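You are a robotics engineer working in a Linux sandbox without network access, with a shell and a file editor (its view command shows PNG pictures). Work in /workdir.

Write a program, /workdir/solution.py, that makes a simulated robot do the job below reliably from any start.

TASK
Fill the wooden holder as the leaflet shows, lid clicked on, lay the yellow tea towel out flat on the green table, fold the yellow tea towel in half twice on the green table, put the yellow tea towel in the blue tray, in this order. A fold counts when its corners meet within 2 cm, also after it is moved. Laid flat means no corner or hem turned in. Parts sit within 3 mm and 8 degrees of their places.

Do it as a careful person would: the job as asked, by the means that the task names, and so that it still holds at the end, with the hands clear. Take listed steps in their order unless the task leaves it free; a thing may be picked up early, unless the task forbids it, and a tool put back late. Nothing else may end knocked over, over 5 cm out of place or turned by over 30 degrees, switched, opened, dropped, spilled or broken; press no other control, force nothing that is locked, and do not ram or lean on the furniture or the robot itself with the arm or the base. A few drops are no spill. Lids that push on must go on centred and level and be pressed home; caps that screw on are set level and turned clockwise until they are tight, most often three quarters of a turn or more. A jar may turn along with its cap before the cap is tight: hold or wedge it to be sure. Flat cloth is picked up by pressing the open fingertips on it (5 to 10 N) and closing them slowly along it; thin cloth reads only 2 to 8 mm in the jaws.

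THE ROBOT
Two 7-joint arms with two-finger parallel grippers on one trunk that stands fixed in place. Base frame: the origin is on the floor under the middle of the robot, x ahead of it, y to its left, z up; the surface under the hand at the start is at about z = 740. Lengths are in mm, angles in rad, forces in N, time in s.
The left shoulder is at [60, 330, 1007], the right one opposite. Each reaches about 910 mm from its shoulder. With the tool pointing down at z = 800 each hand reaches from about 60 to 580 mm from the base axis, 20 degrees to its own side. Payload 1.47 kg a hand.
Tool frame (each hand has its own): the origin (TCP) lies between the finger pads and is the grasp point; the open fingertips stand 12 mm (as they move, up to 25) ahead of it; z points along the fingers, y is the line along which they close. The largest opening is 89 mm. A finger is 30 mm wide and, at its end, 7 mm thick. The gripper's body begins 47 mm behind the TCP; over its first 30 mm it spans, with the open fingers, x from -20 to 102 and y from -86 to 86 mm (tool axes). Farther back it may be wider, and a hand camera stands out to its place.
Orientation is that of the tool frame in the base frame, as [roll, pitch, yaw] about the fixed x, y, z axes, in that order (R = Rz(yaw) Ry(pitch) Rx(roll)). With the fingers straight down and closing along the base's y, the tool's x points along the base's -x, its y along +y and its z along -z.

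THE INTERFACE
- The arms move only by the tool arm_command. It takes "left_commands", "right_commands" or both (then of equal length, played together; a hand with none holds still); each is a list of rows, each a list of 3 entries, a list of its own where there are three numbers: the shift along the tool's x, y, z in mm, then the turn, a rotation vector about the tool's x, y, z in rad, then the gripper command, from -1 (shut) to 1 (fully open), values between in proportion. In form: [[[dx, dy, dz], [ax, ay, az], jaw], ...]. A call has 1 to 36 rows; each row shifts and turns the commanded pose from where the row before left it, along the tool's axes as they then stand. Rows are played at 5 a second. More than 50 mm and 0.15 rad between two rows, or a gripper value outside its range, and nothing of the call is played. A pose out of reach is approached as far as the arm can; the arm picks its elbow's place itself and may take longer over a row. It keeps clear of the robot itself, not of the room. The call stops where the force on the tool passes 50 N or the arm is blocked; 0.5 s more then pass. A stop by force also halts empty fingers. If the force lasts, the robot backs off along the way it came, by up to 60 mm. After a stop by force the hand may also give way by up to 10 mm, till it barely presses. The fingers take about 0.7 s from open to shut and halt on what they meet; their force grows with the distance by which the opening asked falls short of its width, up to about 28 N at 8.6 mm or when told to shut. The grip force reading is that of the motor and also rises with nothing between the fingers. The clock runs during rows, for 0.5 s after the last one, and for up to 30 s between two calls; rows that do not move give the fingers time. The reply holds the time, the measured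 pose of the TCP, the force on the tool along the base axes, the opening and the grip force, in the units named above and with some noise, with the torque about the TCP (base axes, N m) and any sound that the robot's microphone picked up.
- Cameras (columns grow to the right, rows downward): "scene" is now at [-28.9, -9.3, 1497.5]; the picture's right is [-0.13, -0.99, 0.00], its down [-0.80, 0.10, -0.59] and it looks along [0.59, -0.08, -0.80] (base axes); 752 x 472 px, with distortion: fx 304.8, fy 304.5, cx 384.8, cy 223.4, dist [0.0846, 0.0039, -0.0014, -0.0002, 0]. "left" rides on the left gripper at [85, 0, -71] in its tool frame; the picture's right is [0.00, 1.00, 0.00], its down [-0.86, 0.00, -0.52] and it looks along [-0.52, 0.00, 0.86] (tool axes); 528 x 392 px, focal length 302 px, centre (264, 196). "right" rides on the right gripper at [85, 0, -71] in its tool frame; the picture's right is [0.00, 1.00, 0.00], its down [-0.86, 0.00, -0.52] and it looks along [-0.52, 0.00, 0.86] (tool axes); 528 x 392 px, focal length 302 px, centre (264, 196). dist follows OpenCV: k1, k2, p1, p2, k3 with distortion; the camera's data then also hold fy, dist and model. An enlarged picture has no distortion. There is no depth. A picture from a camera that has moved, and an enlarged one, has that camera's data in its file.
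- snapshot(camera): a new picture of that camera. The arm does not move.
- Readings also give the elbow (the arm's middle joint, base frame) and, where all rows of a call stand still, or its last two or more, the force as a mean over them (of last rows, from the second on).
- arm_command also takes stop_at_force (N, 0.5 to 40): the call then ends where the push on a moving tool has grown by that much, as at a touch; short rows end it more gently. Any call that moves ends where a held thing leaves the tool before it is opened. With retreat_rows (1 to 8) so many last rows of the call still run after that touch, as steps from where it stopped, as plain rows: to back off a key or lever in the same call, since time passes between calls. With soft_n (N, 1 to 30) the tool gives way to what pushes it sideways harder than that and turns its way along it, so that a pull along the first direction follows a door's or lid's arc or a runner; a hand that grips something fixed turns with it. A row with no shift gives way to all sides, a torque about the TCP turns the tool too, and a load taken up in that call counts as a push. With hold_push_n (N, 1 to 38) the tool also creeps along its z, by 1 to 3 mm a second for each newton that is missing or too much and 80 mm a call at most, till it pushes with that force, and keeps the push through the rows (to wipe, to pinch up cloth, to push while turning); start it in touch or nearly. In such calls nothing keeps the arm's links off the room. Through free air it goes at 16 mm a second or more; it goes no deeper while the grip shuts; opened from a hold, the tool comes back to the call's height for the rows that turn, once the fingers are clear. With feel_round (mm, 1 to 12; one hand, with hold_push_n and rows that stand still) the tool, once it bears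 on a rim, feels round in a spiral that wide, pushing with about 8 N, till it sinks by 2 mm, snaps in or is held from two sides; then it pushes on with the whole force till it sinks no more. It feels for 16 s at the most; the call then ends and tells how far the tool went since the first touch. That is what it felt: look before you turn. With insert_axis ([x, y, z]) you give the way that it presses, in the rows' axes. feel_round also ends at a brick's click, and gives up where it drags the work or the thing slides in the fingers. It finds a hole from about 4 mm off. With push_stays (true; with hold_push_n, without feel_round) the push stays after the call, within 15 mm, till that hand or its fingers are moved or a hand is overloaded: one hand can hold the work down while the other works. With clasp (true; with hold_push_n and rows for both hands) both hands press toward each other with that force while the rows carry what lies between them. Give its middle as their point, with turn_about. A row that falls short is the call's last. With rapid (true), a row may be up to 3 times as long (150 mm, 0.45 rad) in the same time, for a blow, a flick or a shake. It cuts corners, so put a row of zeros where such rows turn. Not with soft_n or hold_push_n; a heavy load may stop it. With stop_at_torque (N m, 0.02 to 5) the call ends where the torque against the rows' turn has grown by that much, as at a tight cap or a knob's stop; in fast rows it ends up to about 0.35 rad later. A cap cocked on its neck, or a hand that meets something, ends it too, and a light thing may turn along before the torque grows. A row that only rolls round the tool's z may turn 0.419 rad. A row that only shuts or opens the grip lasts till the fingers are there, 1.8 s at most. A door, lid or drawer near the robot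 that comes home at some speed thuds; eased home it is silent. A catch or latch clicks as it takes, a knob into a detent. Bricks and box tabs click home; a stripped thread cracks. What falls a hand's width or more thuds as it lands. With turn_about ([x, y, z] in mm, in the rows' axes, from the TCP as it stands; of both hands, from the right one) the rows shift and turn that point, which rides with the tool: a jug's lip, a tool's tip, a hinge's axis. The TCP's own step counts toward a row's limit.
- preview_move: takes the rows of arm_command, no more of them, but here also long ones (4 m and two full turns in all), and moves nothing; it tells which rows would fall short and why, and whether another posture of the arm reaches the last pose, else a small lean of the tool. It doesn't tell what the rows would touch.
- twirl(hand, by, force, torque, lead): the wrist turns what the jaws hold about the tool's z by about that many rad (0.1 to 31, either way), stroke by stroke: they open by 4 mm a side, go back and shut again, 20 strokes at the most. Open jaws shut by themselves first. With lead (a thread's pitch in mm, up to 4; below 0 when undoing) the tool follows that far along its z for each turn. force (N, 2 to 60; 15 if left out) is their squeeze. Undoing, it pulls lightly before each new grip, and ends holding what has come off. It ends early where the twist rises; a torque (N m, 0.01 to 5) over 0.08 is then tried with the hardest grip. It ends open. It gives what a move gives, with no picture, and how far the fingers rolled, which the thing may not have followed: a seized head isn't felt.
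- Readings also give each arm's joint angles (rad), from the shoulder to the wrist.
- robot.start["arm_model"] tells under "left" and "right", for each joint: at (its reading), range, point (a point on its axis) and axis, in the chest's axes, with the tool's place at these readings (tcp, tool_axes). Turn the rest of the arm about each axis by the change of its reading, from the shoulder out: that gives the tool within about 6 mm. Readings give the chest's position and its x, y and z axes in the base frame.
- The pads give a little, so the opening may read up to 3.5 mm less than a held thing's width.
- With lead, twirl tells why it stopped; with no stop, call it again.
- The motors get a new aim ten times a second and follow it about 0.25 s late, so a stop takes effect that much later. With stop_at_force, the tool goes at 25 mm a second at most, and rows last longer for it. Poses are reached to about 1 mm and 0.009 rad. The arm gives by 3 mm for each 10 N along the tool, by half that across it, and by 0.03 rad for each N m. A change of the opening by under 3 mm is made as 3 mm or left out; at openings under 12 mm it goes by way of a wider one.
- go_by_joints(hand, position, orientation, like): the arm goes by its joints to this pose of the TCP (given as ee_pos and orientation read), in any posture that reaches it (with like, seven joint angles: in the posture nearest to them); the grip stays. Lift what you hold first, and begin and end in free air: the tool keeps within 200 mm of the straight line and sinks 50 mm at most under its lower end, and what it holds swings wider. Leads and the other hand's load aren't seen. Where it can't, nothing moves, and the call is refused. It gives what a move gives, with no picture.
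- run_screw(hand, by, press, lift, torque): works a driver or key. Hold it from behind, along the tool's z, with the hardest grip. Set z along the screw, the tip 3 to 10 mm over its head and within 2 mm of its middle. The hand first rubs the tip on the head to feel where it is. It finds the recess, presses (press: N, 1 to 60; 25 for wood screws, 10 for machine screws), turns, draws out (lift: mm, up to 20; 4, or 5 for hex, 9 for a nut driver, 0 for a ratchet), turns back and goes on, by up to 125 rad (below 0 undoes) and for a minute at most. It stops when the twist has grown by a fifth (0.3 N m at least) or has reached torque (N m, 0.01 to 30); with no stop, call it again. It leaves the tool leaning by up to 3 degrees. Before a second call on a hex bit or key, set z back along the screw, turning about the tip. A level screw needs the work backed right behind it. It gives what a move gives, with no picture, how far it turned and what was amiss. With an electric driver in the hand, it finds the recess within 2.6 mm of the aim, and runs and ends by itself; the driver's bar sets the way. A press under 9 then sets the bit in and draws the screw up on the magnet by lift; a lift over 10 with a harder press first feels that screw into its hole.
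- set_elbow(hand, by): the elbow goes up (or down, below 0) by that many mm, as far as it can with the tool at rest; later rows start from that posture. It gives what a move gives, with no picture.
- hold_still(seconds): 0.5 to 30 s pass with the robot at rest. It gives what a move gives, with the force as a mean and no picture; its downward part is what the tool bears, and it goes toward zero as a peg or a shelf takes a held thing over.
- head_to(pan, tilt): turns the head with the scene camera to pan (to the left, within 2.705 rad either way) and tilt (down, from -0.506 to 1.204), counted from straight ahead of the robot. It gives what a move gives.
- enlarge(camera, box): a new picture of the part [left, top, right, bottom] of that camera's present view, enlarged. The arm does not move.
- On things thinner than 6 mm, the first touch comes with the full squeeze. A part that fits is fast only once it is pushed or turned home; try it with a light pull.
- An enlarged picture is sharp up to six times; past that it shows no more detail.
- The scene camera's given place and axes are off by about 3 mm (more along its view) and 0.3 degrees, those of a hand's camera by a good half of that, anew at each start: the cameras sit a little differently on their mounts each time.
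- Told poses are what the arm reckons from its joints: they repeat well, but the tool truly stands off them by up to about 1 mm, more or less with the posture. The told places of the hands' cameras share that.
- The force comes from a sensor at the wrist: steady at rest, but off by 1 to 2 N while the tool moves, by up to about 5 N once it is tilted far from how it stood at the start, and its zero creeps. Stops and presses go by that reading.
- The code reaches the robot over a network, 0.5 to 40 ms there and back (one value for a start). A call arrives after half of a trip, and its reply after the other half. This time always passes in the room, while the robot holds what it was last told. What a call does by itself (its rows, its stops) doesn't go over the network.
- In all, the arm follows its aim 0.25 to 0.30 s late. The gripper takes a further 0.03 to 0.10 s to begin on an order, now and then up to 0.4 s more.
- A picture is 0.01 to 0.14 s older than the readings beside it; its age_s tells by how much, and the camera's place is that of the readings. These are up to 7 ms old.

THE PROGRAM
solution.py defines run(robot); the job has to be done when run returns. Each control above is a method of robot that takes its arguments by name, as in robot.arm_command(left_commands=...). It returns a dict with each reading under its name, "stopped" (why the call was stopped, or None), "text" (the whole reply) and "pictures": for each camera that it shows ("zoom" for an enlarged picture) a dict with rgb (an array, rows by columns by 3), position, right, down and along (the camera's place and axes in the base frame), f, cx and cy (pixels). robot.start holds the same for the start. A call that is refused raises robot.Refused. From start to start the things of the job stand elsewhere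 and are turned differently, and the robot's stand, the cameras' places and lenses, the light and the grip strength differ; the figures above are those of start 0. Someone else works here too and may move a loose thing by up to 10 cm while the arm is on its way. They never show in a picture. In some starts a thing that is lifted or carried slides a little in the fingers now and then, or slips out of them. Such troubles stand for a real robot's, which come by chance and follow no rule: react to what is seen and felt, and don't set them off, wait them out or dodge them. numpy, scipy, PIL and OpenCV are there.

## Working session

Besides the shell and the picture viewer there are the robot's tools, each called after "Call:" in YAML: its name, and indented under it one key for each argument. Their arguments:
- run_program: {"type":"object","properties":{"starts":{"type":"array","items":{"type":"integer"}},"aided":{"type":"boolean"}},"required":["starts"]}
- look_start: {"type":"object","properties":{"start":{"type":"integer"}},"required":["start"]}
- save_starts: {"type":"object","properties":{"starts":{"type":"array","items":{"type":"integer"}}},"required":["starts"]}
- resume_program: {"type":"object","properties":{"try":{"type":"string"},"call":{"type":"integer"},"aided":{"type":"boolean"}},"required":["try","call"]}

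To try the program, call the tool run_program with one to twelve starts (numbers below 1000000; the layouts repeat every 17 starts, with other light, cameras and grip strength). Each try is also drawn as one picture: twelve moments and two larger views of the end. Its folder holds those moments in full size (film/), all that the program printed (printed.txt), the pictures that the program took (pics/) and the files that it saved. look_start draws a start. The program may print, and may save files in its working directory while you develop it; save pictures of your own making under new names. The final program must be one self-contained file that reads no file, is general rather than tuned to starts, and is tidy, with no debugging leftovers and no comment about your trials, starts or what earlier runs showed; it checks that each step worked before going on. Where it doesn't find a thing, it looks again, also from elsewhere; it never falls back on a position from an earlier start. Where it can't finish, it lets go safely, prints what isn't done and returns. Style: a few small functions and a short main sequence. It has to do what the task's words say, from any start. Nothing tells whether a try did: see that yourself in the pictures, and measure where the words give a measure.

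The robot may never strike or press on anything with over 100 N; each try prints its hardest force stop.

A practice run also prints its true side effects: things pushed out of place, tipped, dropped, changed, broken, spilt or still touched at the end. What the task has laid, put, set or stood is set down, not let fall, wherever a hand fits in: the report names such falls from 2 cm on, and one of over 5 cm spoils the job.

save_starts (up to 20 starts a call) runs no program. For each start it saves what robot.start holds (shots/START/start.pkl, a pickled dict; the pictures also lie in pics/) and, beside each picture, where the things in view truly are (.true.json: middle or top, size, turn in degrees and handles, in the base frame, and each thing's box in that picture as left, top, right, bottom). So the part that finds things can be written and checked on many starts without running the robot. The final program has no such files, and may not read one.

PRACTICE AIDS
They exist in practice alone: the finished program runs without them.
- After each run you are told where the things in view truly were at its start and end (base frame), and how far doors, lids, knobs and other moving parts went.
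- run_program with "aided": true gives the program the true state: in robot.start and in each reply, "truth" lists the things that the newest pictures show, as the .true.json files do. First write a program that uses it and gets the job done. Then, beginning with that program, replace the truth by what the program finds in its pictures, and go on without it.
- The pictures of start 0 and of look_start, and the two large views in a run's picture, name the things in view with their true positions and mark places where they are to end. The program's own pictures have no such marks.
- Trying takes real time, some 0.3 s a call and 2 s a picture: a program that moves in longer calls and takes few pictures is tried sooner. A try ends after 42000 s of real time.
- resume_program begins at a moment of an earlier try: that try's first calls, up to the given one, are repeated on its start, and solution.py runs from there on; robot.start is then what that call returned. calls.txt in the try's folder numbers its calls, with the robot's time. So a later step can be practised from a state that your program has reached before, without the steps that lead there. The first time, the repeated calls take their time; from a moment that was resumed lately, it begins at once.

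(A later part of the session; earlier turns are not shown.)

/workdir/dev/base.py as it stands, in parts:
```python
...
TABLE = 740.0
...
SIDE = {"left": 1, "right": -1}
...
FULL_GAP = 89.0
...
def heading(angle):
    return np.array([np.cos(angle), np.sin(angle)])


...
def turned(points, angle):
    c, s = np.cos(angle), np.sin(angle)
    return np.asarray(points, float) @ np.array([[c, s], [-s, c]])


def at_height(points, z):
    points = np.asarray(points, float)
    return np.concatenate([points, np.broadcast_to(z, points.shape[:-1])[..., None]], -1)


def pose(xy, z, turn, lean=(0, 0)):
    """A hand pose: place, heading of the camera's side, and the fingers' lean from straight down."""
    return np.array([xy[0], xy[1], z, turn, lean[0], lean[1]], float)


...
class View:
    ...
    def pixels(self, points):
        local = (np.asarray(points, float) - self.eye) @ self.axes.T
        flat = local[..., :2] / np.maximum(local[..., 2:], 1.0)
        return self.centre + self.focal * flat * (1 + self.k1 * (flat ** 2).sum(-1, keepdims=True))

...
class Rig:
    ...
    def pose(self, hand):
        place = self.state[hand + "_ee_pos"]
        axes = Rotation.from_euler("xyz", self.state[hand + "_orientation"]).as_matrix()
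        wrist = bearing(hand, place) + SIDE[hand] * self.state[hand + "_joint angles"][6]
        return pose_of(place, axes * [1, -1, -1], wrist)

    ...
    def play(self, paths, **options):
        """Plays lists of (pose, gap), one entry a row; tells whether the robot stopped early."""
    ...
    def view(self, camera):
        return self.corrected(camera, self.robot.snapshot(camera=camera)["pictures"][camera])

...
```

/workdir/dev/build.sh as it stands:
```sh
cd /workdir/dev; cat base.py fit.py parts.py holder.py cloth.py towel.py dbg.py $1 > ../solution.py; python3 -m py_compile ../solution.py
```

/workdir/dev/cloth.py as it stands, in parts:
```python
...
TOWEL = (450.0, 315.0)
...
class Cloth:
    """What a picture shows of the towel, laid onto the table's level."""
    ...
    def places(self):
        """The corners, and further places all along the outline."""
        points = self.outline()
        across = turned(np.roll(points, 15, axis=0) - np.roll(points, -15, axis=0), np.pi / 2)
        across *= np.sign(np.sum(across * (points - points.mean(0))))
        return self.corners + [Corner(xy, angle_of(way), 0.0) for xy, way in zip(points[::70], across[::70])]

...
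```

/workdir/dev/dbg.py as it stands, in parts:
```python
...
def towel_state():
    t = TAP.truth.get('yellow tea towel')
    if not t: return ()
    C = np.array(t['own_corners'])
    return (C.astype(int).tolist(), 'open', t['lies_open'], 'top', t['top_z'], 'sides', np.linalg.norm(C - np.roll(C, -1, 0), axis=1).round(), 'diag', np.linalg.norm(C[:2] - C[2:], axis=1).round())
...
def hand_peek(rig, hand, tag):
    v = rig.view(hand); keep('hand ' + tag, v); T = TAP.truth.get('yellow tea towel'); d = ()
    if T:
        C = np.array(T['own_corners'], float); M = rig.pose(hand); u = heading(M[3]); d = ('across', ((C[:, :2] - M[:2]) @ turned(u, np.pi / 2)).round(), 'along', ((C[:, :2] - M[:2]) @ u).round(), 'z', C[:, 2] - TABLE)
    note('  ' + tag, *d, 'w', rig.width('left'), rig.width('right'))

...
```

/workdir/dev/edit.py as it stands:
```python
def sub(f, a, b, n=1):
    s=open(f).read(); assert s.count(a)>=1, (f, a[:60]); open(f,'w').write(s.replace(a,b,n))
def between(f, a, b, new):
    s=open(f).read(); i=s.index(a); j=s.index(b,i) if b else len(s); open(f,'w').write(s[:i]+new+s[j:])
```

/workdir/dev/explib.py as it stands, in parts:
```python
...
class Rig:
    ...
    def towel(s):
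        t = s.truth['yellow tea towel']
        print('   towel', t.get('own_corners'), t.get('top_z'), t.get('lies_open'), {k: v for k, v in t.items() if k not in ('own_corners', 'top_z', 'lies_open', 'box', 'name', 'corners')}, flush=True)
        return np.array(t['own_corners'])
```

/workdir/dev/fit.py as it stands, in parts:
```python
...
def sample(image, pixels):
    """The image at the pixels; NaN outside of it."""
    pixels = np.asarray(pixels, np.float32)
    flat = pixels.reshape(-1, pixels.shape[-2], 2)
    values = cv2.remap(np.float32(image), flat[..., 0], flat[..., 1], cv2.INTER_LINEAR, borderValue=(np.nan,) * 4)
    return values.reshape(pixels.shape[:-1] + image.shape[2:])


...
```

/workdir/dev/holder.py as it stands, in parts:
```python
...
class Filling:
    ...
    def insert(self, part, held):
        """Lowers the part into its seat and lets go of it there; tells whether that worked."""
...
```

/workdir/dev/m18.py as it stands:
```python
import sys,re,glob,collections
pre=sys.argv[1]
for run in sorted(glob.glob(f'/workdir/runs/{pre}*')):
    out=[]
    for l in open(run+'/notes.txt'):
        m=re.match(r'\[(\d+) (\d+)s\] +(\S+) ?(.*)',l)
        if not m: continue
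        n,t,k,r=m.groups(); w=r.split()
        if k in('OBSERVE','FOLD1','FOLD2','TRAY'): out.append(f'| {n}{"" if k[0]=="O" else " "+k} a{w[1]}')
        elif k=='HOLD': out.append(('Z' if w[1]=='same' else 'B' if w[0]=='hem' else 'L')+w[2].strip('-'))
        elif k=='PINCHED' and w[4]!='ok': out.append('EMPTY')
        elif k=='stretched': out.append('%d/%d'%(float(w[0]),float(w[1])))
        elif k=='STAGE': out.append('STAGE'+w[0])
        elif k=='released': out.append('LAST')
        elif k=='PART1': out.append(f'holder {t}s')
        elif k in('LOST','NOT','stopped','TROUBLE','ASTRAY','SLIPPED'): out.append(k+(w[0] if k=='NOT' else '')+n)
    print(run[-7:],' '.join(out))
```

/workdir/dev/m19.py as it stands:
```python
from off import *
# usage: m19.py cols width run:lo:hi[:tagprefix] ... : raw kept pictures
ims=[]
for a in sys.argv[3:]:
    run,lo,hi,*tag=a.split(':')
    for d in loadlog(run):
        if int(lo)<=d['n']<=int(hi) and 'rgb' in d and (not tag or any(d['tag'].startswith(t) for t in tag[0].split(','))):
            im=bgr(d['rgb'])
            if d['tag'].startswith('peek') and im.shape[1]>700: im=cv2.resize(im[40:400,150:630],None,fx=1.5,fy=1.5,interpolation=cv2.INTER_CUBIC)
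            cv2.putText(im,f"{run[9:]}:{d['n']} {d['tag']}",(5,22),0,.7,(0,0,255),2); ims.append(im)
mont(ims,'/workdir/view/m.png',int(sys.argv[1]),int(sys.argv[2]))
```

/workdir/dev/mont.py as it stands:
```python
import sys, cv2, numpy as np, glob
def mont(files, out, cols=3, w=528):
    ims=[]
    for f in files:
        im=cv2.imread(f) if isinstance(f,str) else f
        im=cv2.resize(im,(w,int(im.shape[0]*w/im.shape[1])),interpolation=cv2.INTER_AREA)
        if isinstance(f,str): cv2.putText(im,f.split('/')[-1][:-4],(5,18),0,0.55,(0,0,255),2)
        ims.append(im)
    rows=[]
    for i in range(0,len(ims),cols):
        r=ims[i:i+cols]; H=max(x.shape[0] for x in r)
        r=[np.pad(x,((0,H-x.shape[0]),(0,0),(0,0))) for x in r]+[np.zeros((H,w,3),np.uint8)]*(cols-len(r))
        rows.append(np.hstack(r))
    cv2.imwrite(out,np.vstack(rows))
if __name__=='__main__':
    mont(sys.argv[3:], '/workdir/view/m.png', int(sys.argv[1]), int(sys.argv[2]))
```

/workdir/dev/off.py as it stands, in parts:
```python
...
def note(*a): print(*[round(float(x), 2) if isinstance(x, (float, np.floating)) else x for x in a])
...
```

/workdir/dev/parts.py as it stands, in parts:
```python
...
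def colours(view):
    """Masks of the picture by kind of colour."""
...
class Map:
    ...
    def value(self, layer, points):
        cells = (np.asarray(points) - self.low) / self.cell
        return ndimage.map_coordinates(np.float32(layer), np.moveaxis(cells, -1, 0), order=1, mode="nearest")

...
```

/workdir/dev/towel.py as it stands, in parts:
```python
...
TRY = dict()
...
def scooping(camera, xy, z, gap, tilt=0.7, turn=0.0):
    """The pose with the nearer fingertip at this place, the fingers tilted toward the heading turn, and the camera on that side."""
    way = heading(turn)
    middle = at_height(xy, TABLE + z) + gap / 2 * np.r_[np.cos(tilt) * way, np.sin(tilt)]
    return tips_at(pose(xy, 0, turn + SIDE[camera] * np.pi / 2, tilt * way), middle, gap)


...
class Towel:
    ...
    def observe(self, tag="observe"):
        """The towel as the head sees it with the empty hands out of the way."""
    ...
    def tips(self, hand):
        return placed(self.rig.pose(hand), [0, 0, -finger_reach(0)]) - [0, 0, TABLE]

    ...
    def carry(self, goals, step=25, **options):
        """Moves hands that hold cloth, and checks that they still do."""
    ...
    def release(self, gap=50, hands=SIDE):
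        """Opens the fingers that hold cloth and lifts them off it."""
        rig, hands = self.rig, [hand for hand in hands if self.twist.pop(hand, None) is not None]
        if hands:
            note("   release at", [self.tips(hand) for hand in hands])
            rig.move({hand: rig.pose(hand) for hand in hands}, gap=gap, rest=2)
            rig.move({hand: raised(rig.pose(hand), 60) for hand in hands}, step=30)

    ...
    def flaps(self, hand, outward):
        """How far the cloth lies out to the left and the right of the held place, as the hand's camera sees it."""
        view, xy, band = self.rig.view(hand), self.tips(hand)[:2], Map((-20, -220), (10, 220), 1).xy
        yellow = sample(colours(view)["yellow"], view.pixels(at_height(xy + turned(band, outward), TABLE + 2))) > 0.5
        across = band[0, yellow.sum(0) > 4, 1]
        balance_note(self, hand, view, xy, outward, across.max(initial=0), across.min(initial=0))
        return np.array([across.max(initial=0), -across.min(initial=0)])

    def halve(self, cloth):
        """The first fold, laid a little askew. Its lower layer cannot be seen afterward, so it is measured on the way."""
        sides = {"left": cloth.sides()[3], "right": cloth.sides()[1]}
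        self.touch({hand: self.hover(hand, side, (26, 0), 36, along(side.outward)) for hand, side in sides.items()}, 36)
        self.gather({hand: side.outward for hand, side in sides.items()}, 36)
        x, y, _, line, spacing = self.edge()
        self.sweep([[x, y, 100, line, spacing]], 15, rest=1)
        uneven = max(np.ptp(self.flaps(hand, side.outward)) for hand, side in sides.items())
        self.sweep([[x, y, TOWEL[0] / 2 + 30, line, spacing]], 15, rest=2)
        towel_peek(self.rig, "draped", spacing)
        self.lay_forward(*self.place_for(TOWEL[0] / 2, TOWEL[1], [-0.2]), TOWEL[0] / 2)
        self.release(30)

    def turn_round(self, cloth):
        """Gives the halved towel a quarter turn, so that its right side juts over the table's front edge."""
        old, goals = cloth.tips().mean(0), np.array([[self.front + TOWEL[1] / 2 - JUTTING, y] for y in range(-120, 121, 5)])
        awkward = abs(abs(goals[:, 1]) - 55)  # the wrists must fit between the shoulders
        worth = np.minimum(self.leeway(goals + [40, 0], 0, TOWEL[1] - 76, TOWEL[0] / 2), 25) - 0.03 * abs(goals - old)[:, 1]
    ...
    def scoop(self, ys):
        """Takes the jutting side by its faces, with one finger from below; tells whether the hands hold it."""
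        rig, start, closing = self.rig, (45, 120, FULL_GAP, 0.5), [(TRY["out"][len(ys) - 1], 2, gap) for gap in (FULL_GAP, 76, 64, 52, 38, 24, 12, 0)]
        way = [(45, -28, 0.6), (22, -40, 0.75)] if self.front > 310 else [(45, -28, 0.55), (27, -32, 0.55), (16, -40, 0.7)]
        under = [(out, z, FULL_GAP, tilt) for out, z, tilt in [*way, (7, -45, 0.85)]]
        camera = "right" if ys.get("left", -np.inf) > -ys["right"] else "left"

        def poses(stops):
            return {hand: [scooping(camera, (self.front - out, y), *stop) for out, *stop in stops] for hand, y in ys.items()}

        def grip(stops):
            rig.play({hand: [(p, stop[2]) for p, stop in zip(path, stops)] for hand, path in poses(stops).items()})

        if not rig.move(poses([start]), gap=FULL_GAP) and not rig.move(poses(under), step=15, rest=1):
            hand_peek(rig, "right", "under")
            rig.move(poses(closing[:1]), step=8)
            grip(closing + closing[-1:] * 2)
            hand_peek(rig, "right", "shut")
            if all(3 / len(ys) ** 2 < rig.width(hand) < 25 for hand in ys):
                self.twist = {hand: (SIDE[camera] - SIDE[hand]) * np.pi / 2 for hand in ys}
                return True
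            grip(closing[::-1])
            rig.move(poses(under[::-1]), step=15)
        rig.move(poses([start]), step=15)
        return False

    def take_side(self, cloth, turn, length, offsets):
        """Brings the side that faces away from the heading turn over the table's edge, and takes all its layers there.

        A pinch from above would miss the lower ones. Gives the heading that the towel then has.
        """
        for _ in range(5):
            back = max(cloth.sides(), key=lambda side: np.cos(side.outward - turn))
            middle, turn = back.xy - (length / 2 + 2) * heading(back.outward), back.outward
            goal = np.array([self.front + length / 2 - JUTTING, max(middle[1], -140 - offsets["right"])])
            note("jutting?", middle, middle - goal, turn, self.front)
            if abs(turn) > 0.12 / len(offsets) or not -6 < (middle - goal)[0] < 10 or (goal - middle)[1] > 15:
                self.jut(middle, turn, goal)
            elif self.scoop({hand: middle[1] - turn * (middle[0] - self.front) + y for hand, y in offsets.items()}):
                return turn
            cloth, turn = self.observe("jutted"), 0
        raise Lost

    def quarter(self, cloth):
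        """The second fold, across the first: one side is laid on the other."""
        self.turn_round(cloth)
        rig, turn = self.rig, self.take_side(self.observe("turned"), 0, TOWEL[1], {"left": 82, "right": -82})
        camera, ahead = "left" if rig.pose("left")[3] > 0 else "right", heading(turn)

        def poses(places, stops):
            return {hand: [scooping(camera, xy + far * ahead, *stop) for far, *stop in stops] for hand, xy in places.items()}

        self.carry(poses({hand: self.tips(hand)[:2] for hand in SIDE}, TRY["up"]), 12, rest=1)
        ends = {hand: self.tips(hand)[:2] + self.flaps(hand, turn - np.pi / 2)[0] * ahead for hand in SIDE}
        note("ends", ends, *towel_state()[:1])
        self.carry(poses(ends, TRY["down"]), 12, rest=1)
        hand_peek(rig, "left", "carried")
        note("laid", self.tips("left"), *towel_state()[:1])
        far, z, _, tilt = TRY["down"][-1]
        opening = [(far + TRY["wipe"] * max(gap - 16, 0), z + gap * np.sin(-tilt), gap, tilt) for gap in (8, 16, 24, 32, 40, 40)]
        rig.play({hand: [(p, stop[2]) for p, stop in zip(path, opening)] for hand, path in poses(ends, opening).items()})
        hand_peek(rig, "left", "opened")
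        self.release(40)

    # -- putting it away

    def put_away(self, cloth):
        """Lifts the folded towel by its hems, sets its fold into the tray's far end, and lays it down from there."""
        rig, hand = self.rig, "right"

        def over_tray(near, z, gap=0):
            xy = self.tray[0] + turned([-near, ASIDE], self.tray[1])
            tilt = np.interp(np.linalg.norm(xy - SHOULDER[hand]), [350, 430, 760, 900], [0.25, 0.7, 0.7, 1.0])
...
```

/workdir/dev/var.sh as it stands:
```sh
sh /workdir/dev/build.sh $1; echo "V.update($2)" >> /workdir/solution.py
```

```bash
cd /workdir; python3 - <<'E'
import sys; sys.path.insert(0,'dev')
from edit import *
f='/workdir/dev/towel.py'
sub(f,'''opening = [(far + TRY["wipe"] * max(gap - 16, 0), z + gap * np.sin(-tilt), gap, tilt) for gap in (8, 16, 24, 32, 40, 40)]''',
'''opening = [(far + TRY["wipe"] * max(gap - 16, 0), z, gap, tilt + gap / 270) for gap in (8, 16, 24, 32, 40, 40)]''')
E
sh dev/var.sh e32.py "dict(away=False, out=(9, 9), up=[(37, 35, 0, 0.45), (125, 100, 0, 0.1)], down=[(-85, 78, 0, 0), (-42, 48, 0, 0), (-22, 26, 0, 0), (-20, 13, 0, 0)], wipe=0.9)"
```

```text
(no output)
```

Call:
resume_program:
  try: "071_start139"
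  call: 335
  aided: true

```text
start 139: the program ran to its end; ended at 654 s after 39 calls; force stops 0; side effects: none; picture: runs/083_start139/film.png
truly, at the start (base frame, mm): wooden holder middle [616.0, 383.0, 769.0], turned -88.0 degrees; large pastry ring middle [535.0, 178.0, 748.0], turned 67.0 degrees; medium pastry ring middle [455.0, 448.0, 748.0], turned 98.0 degrees; small pastry ring middle [446.0, 347.0, 748.0], turned -110.0 degrees; tiny pastry ring middle [418.0, 45.0, 748.0], turned -39.0 degrees; round cake stamp middle [367.0, 176.0, 765.0], turned 137.0 degrees; square cake stamp middle [359.0, 238.0, 765.0], turned -94.0 degrees; triangular cake stamp middle [361.0, 501.0, 765.0], turned 8.0 degrees; oblong cake stamp middle [356.0, 353.0, 765.0], turned 80.0 degrees; dye pot middle [342.0, 431.0, 755.0], turned -58.0 degrees; dye pot lid middle [288.0, 270.0, 746.0], turned -104.0 degrees; yellow tea towel middle [490.0, -31.0, 759.0], its own corners [[401.0, -83.0, 741.0], [493.0, -152.0, 749.0], [631.0, 34.0, 741.0], [475.0, 99.0, 741.0]], 27% lying open; green table top [615.0, -50.0, 740.0], turned -90.0 degrees; tray top [488.0, -502.0, 744.0], turned -84.0 degrees
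truly, at the end (base frame, mm): wooden holder middle [616.0, 384.0, 769.0], turned -87.0 degrees; large pastry ring middle [612.0, 462.0, 766.0], turned 98.0 degrees; medium pastry ring middle [611.0, 461.0, 776.0], turned 95.0 degrees; small pastry ring middle [612.0, 462.0, 786.0], turned -99.0 degrees; tiny pastry ring middle [612.0, 462.0, 796.0], turned 14.0 degrees; round cake stamp middle [589.0, 401.0, 775.0], turned 167.0 degrees; square cake stamp middle [639.0, 402.0, 775.0], turned -87.0 degrees; triangular cake stamp middle [587.0, 352.0, 775.0], turned 33.0 degrees; oblong cake stamp middle [642.0, 350.0, 775.0], turned 93.0 degrees; dye pot middle [620.0, 297.0, 765.0], turned -75.0 degrees; dye pot lid middle [620.0, 297.0, 781.0], turned -86.0 degrees; yellow tea towel middle [483.0, 61.0, 744.0], its own corners [[551.0, 173.0, 742.0], [560.0, 172.0, 743.0], [559.0, 167.0, 745.0], [554.0, 171.0, 741.0]], 25% lying open; green table top [615.0, -50.0, 740.0], turned -90.0 degrees; tray top [488.0, -502.0, 744.0], turned -84.0 degrees; blue tray middle [488.0, -502.0, 752.0], turned -84.0 degrees
```

```bash
cd /workdir; cut -c1-230 runs/083_start139/notes.txt | tail -10; python3 dev/m19.py 3 520 083_start139:25:60
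```

```text
[24 631s]   shut across [300.  -3.  -4. 303.] along [-198. -193. -188. -197.] z [ 2. 27. 26.  1.] w 2.8 2.8
[26 636s]   BALANCE left 126.0 156.0 -30.0 true [163.  -2.  -3. 166.] out [-36. -29. -24. -34.] z [  2. 128. 129.   1.]
[27 636s]   BALANCE right 133.0 161.0 -28.0 true [] out [] z []
[27 636s] ends {'left': array([544.41, 137.46]), 'right': array([549.51, -25.74])} [[551, 173, 742], [386, 167, 868], [385, 162, 869], [554, 171, 741]]
[29 640s]   carried across [27.  1. -0. 30.] along [-35. -29. -24. -33.] z [ 2. 42. 43.  1.] w 2.8 2.8
[29 640s] laid [524.34 137.8   12.4 ] [[551, 173, 742], [525, 167, 782], [524, 162, 783], [554, 171, 741]]
[31 642s]   opened across [-11.  -2.  -3.  -8.] along [-35. -34. -29. -33.] z [2. 3. 5. 1.] w 40.0 40.0
[31 642s]    release at [array([566.03, 137.79,  15.56]), array([570.93, -26.  ,  15.76])]
[39 654s] FOLD2 area 36 [228. 155. 225. 148.] [0.67, 0.62, 0.58, 0.51] [[551, 173, 742], [560, 172, 743], [559, 167, 745], [554, 171, 741]] open 0.25 top 763.0 sides [9. 5. 8. 4.] diag [10.  6.]
[39 654s] folded? 2 True [0.51, 0.67, 0.58, 0.62] 0.0
```

View /workdir/view/m.png

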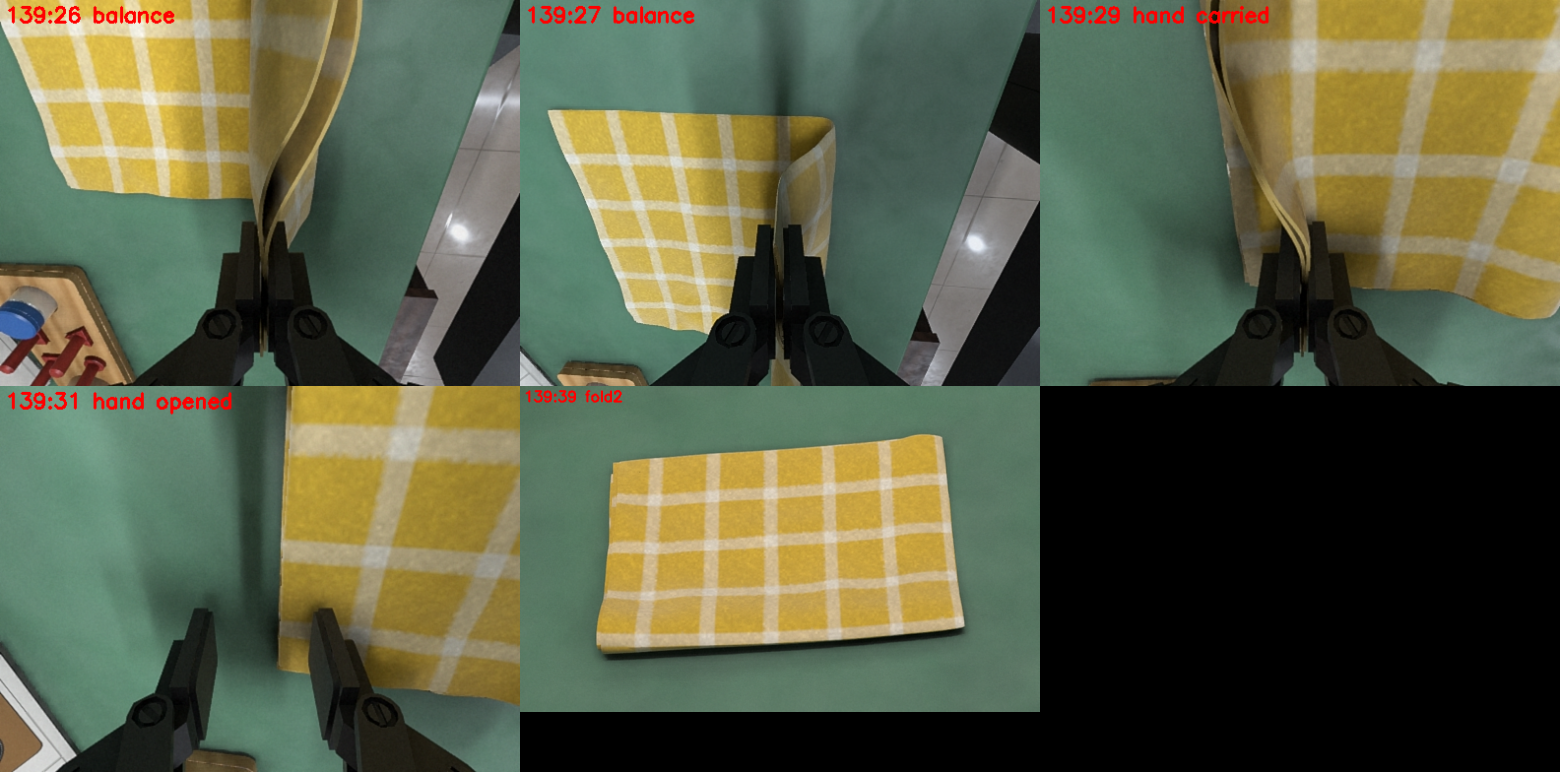

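```bash
cd /workdir; cp dev/towel.py dev/towel17.py; python3 - <<'E'
import sys; sys.path.insert(0,'dev')
from edit import *
f='/workdir/dev/towel.py'
sub(f,'''        yellow = sample(colours(view)["yellow"], view.pixels(at_height(xy + turned(band, outward), TABLE + 2))) > 0.5
        across = band[0, yellow.sum(0) > 4, 1]
''','''        cloth = Cloth(view, xy - 240, xy + 240, 2)
        across = band[0, (cloth.grid.value(cloth.mask, xy + turned(band, outward)) > 0.5).sum(0) > 4, 1]
''')
sub(f,'''        rig, start, closing = self.rig, (45, 120, FULL_GAP, 0.5), [(TRY["out"][len(ys) - 1], 2, gap) for gap in (FULL_GAP, 76, 64, 52, 38, 24, 12, 0)]
''','''        rig, start, closing = self.rig, (45, 120, FULL_GAP, 0.5), [(9, 2, gap) for gap in (FULL_GAP, 76, 64, 52, 38, 24, 12, 0)]
''')
sub(f,"Gives the heading that the towel then has.","Gives the middle and the heading that the towel then has.")
sub(f,'''                return turn
''','''                return middle, turn
''')
between(f,'''        rig, turn = self.rig, self.take_side(self.observe("turned")''','''    # -- putting it away''','''        rig, offsets = self.rig, {"left": 82, "right": -82}
        middle, turn = self.take_side(self.observe("turned"), 0, TOWEL[1], offsets)
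        camera, ahead = "left" if rig.pose("left")[3] > 0 else "right", heading(turn)
        held = {hand: self.front - (middle + turned([-TOWEL[1] / 2, y], turn))[0] for hand, y in offsets.items()}

        def poses(places, stops):
            return {hand: [scooping(camera, xy + far * ahead, *stop) for far, *stop in stops] for hand, xy in places.items()}

        self.carry(poses({hand: self.tips(hand)[:2] for hand in SIDE}, [(37, 35, 0, 0.45), (125, 100, 0, 0.1)]), 12, rest=1)
        ends = {hand: self.tips(hand)[:2] + (self.flaps(hand, turn - np.pi / 2)[0] - held[hand]) * ahead for hand in SIDE}
        note("ends", ends, held, *towel_state()[:1])
        if any(abs(xy[0] + 2 * held[hand] - self.front - TOWEL[1]) > 25 for hand, xy in ends.items()):
            raise Lost
        self.carry(poses(ends, [(far, z, 0, 0) for far, z in [(-67, 78), (-24, 48), (-4, 26), (-2, 13)]]), 12, rest=1)
        hand_peek(rig, "left", "carried")
        note("laid", self.tips("left"), *towel_state()[:1])
        wiping = [(0.9 * max(gap - 16, 0) - 2, 13, gap, gap / 270) for gap in (8, 16, 24, 32, 40, 40)]  # tips the hems forward
        rig.play({hand: [(p, stop[2]) for p, stop in zip(path, wiping)] for hand, path in poses(ends, wiping).items()})
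        self.release(40)

''')
sub(f,'''        self.release(30)

    def turn_round''','''        self.release(30)
        if uneven > 15:
            note("UNEVEN", uneven)
            raise Lost

    def turn_round''')
E
grep -n "def between" -A6 dev/edit.py; grep -n "putting it away" -B6 -A3 dev/towel.py; cat dev/off.py | head -40; grep -E "HOLD|OBSERVE|folded|leeway|NUDGED|SLID" runs/071_start137/notes.txt | cut -c1-210 | sed -n 22,48p
```

```text
3:def between(f, a, b, new):
4-    s=open(f).read(); i=s.index(a); j=s.index(b,i) if b else len(s); open(f,'w').write(s[:i]+new+s[j:])
618-        hand_peek(rig, "left", "carried")
619-        note("laid", self.tips("left"), *towel_state()[:1])
620-        wiping = [(0.9 * max(gap - 16, 0) - 2, 13, gap, gap / 270) for gap in (8, 16, 24, 32, 40, 40)]  # tips the hems forward
621-        rig.play({hand: [(p, stop[2]) for p, stop in zip(path, wiping)] for hand, path in poses(ends, wiping).items()})
622-        self.release(40)
623-
624:    # -- putting it away
625-
626-    def put_away(self, cloth):
627-        """Lifts the folded towel by its hems, sets its fold into the tray's far end, and lays it down from there."""
import pickle, sys, glob, os, time
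sys.path.insert(0,'/workdir/dev')
from mont import mont
for _f in ('base','fit','parts','holder','cloth','towel'):
    if os.path.exists(f'/workdir/dev/{_f}.py'): exec(compile(open(f'/workdir/dev/{_f}.py').read(),_f+'.py','exec'))
def mkview(d):
    v=View.__new__(View)
    for k in ('rgb','eye','axes','focal','centre','k1'): setattr(v,k,d[k])
    return v
def load(run):
    return pickle.load(open(f'/workdir/runs/{run}/log.pkl','rb'))
def picview(path):
    import json
    d=json.load(open(path[:-4]+'.json')); d['rgb']=cv2.imread(path)[...,::-1].copy()
    return View(d)
def bgr(im): return np.ascontiguousarray(im[...,::-1])
def rectify(v,c,half,z,res,yaw=0):
    hx,hy=(half,half) if np.isscalar(half) else half
    xs=np.arange(-hx,hx,res)+res/2; ys=np.arange(-hy,hy,res)+res/2
    G=np.stack(np.meshgrid(xs,-ys),-1)
    P=at_height(turned(G,yaw)+np.array(c[:2]),z)
    px=v.pixels(P).astype(np.float32)
    return cv2.remap(v.rgb,px[...,0],px[...,1],cv2.INTER_CUBIC)
def dots(im,px,col=(0,255,255),k=1):
    for u,v in np.reshape(px,(-1,2)):
        if abs(u)<5000 and abs(v)<5000: cv2.circle(im,(int(round(((u+.5)*k-.5)*16)),int(round(((v+.5)*k-.5)*16))),12,col,-1,cv2.LINE_AA,4)
    return im
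np.set_printoptions(precision=2,suppress=True,linewidth=170)
def loadlog(run):
    out=[]
    with open(f'/workdir/runs/{run}/log.pkl','rb') as f:
        while True:
            try: out.append(pickle.load(f))
            except EOFError: return out
def note(*a): print(*[round(float(x), 2) if isinstance(x, (float, np.floating)) else x for x in a])
def keep(*a,**k): pass
[352 582s] folded? 0 False [0.68, 0.17, 0.13, 0.63] 901.56
[352 582s] HOLD hem same lr 8.02 l1.0 [422.0, 66.0] miss 37 r1.0 [660.0, 1.0] miss 29 [-0.28  0.38 -0.11] [-0.23  0.    0.  ]
[372 644s] OBSERVE area 137 [316. 412. 311. 454.] [0.76, 0.74, 0.57, 0.15] [[344, -181, 741], [382, 133, 741], [834, 71, 741], [750, -231, 741]] open 0.94 top 764.0 sides [316. 456. 313. 409.] diag [551. 518.]
[372 644s] folded? 0 False [0.74, 0.76, 0.15, 0.57] 381.25
[372 644s] HOLD hem flip lr 8.05 l1.0 [410.0, 105.0] miss 39 r1.0 [378.0, -162.0] miss 38 [-1.66  0.    0.  ] [-1.69  0.    0.  ]
[392 702s] OBSERVE area 132 [314. 413. 314. 424.] [0.67, 0.65, 0.42, 0.33, 0.05] [[730, -232, 745], [777, 78, 744], [390, 132, 741], [352, -181, 742]] open 0.91 top 774.0 sides [314. 391. 315. 381.] diag [498. 
[392 702s] folded? 0 False [0.65, 0.67, 0.42, 0.33] 1421.88
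[392 702s] HOLD hem flip lr 8.48 l1.0 [417.0, 104.0] miss 39 r1.0 [387.0, -163.0] miss 39 [-1.68  0.    0.  ] [-1.7  0.   0. ]
[413 755s] OBSERVE area 111 [312. 347. 315. 345.] [0.74, 0.29, 0.26, 0.25] [[658, -181, 741], [658, 135, 743], [315, 136, 627], [314, -177, 629]] open 0.77 top 744.0 sides [316. 362. 313. 362.] diag [481. 478.]
[413 755s] leeway -40.0 0.0
[420 771s] SLID [111.95   2.95] -0.01 [array([112.04,   0.27,   0.7 ,  -0.  ,   0.  ,  -0.  ]), array([111.  ,   3.06,   1.9 ,   0.  ,   0.  ,   0.01])] [array([-2. , -0.4,  7.6]), array([-1.9, -0.4,  7. ])] [n
[427 779s] OBSERVE area 147 [314. 453. 314. 461.] [0.63, 0.39, 0.36, 0.23, 0.03] [[765, -180, 741], [769, 133, 743], [313, 142, 741], [311, -172, 743]] open 1.0 top 745.0 sides [313. 456. 314. 454.] diag [555. 
[427 779s] leeway -1.78 0.0
[427 779s] folded? 0 True [0.23, 0.39, 0.63, 0.36] 248.44
[427 779s] HOLD hem same lr 8.04 l1.0 [742.0, 115.0] miss 32 r1.0 [742.0, -158.0] miss 31 [-1.66 -0.02 -0.25] [-1.45  0.    0.  ]
[447 838s] OBSERVE area 139 [315. 439. 309. 434.] [0.65, 0.65, 0.31, 0.29] [[777, -236, 741], [809, 75, 743], [382, 133, 741], [343, -181, 742]] open 0.95 top 775.0 sides [313. 431. 316. 437.] diag [541. 532.]
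[447 838s] folded? 0 False [0.65, 0.65, 0.31, 0.29] 304.69
[447 838s] HOLD hem flip lr 8.59 l1.0 [408.0, 105.0] miss 38 r1.0 [378.0, -162.0] miss 39 [-1.63  0.    0.  ] [-1.67  0.    0.  ]
[467 892s] OBSERVE area 129 [307. 395. 314. 427.] [0.68, 0.53, 0.11, 0.11, 0.07] [[359, -194, 757], [385, 109, 741], [772, 79, 742], [722, -227, 745]] open 0.86 top 773.0 sides [305. 388. 310. 365.] diag [495. 
[467 892s] folded? 0 False [0.68, 0.53, 0.11, 0.11] 1995.31
[467 892s] HOLD hem flip lr 8.11 l1.0 [416.0, 84.0] miss 39 r1.0 [395.0, -174.0] miss 40 [-1.51  0.    0.  ] [-1.66  0.    0.  ]
[488 947s] OBSERVE area 111 [313. 346. 313. 345.] [0.54, 0.53, 0.29, 0.25] [[311, -180, 631], [312, 130, 626], [659, 134, 741], [657, -180, 741]] open 0.77 top 746.0 sides [310. 366. 314. 363.] diag [481. 478.]
[488 947s] leeway -40.0 0.0
[495 962s] SLID [113.24   4.62] -0.01 [array([114.15,   2.24,   0.9 ,  -0.01,   0.  ,  -0.01]), array([112.68,   4.42,   1.7 ,  -0.01,   0.  ,  -0.  ])] [array([-2.1, -0.1,  6.9]), array([-1.6, -1. ,  6.5])] [n
[502 970s] OBSERVE area 147 [311. 450. 311. 458.] [0.69, 0.68, 0.46, 0.45, 0.03] [[315, -175, 745], [314, 136, 741], [771, 136, 741], [767, -177, 741]] open 1.0 top 746.0 sides [311. 457. 313. 452.] diag [552. 
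[502 970s] leeway -1.92 0.0
[502 970s] folded? 0 True [0.69, 0.68, 0.46, 0.45] 148.44
```

```bash
cd /workdir; grep -E "NUDGED|place " runs/071_start137/notes.txt | cut -c1-210 | sed -n 1,14p; python3 dev/m18.py 071 | grep -E "tart(146|132)" | cut -c1-1100; python3 dev/m28.py 6 0.5 071_start146
```

```text
[244 291s] place [547.68 -10.  ] 0.0 -21.88
[247 299s] NUDGED (array([ 617.23, -296.49]), np.float64(-0.2749099149770171)) [-18.85 -67.96   0.3    0.     0.    -0.  ] [0.8 1.1 1.1]
[402 731s] place [547.68 -20.  ] 0.0 0.0
[413 755s] place [547.68 -20.  ] 0.0 0.0
[413 755s] place [547.68 -20.  ] 0.0 0.0
[427 779s] place [547.68 -20.  ] 0.0 0.0
[477 921s] place [547.68 -20.  ] 0.0 0.0
[488 947s] place [547.68 -20.  ] 0.0 0.0
[488 947s] place [547.68 -20.  ] 0.0 0.0
[502 970s] place [547.68 -20.  ] 0.0 0.0
[570 1164s] place [547.68 -20.  ] 0.0 0.0
[581 1190s] place [547.68 -20.  ] 0.0 0.0
[581 1190s] place [547.68 -20.  ] 0.0 0.0
[595 1213s] place [547.68 -20.  ] 0.0 0.0
tart132 holder 247s | 202 a44 L LOST215 | 225 a28 L | 238 a32 L 408/180 | 262 a67 L 402/295 | 286 a127 Zl 212/460 | 305 a109 Zl 261/255 | 325 a115 Zlr 234/435 | 343 a125 Zl 262/260 | 364 a117 Zlr 237/440 | 383 a128 Zl 256/275 | 403 a118 Zlr 236/455 | 421 a127 Zl 255/300 | 441 a114 Zlr 236/425 | 459 a126 Br 233/420 | 477 a124 Zl 255/265 | 497 a118 Zr 255/435 | 515 a140 | 529 a142 Blr 255/420 | 547 a132 Br 263/425 | 566 a136 Blr 256/410 LAST | 587 a116 | 601 a146 STAGE1 | 628 FOLD1 a75 STAGE2 | 659 FOLD2 a41 | 661 a41 Br 174/310 | 681 a75 TROUBLE681
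tart146 holder 288s | 233 a44 L EMPTY | 244 a45 L 406/195 | 269 a73 L 238/405 | 295 a84 Br 270/295 | 315 a102 Br 177/315 | 335 a87 Zr 192/440 | 355 a99 Bl 258/330 | 375 a117 Zl 243/450 | 395 a126 Zl 227/290 | 415 a90 Zlr 240/425 | 435 a148 | 449 a143 | 463 a143 Blr 259/430 | 483 a132 Bl 269/410 | 503 a131 Zl 198/360 | 523 a83 L 345/260 | 548 a79 Br 216/425 | 568 a107 Bl 258/300 | 588 a115 Zl 246/420 | 608 a121 Zl 230/365 | 627 a93 L 415/230 | 652 a86 Bl 227/280 | 672 a96 Zl 243/465 | 692 a121 TROUBLE692
```

View /workdir/view/m.png

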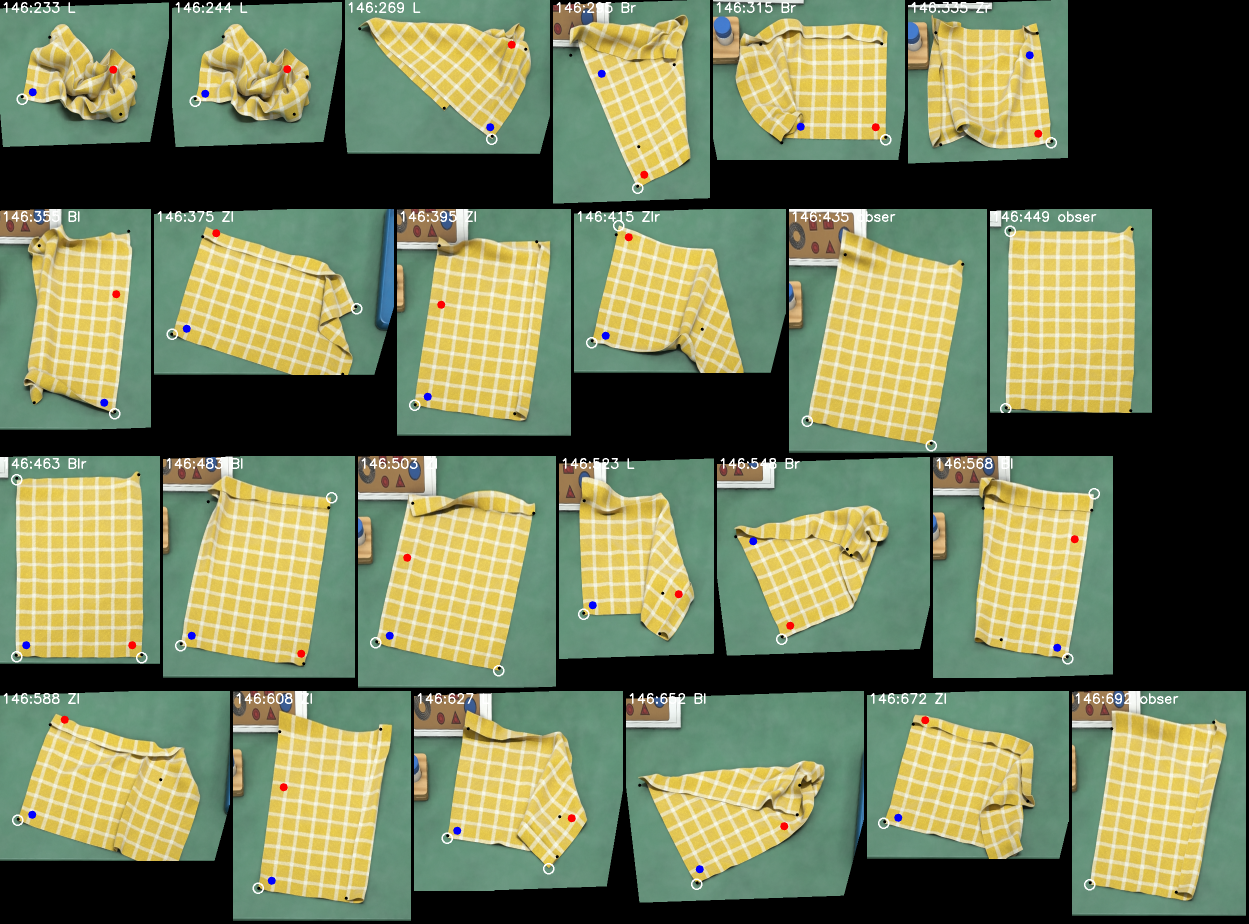

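```bash
cd /workdir; grep -E "HOLD" runs/071_start146/notes.txt | cut -c1-150 | sed -n 10,22p; grep -h -E "HOLD|stretched" runs/071_*/notes.txt runs/070_*/notes.txt| awk '/HOLD/{h=$4" "$5" "$6} /stretched/{if (h ~ /hem/) print $5}' | sort -n | uniq -c | awk '{printf "%s:%s ", $2,$1}'; python3 dev/m28.py 7 0.45 071_start132:280:570
```

```text
[415 772s] HOLD hem same lr 11.04 l1.0 [499.0, 58.0] miss 35 r1.0 [745.0, 1.0] miss 31 [-0.24  0.39 -0.1 ] [-0.18  0.3  -0.05]
[463 881s] HOLD hem flip lr 8.3 l1.0 [453.0, -20.0] miss 35 r1.0 [453.0, -285.0] miss 33 [-1.61  0.    0.  ] [-1.58  0.    0.  ]
[483 934s] HOLD hem flip l 8.34 l1.0 [512.0, 127.0] miss 33 r1.0 [466.0, -147.0] miss 25 [-1.85  0.    0.  ] [-1.71  0.    0.  ]
[503 987s] HOLD hem same l 8.52 l1.0 [536.0, 140.0] miss 35 r1.0 [731.0, 97.0] miss 138 [-0.23  0.39 -0.09] [-0.24  0.58 -0.14]
[523 1051s] HOLD loose flip - 2.74 l0.6 [639.0, 59.0] miss 29 r0.1 [667.0, -157.0] miss 39
[548 1114s] HOLD hem flip r 3.28 r1.0 [532.0, -15.0] miss 33 l1.0 [743.0, 78.0] miss 44 [0.36 0.37 0.14] [0.45 0.14 0.07]
[568 1171s] HOLD hem flip l 5.45 l1.0 [496.0, -93.0] miss 34 r1.0 [767.0, -137.0] miss 83 [-0.15  0.4  -0.06] [-0.14  0.15 -0.02]
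[588 1225s] HOLD hem same l 6.45 l1.0 [521.0, 74.0] miss 36 r1.0 [759.0, -8.0] miss 39 [-0.31  0.38 -0.12] [-0.34  0.38 -0.13]
[608 1279s] HOLD hem same l 6.63 l1.0 [505.0, 113.0] miss 36 r1.0 [739.0, 83.0] miss 139 [-0.14  0.4  -0.06] [-0.13  0.55 -0.07]
[627 1336s] HOLD loose flip - 3.51 l0.8 [640.0, 111.0] miss 26 r0.2 [672.0, -176.0] miss 30
[652 1401s] HOLD hem flip l 5.35 l1.0 [522.0, -23.0] miss 34 r1.0 [630.0, -234.0] miss 43 [-1.09  0.    0.  ] [-0.93  0.    0.  ]
[672 1456s] HOLD hem same l 6.42 l1.0 [508.0, 61.0] miss 35 r1.0 [751.0, -7.0] miss 32 [-0.34  0.38 -0.13] [-0.28  0.34 -0.1 ]
180:1 195:1 210:1 255:1 260:2 265:3 270:9 275:1 280:7 285:3 290:3 295:4 300:2 310:3 315:3 320:2 330:2 335:1 345:1 360:2 365:1 390:2 405:1 410:10 415:11 420:19 425:16 430:3 435:11 440:5 445:2 450:3 455:1 460:2 465:7 
```

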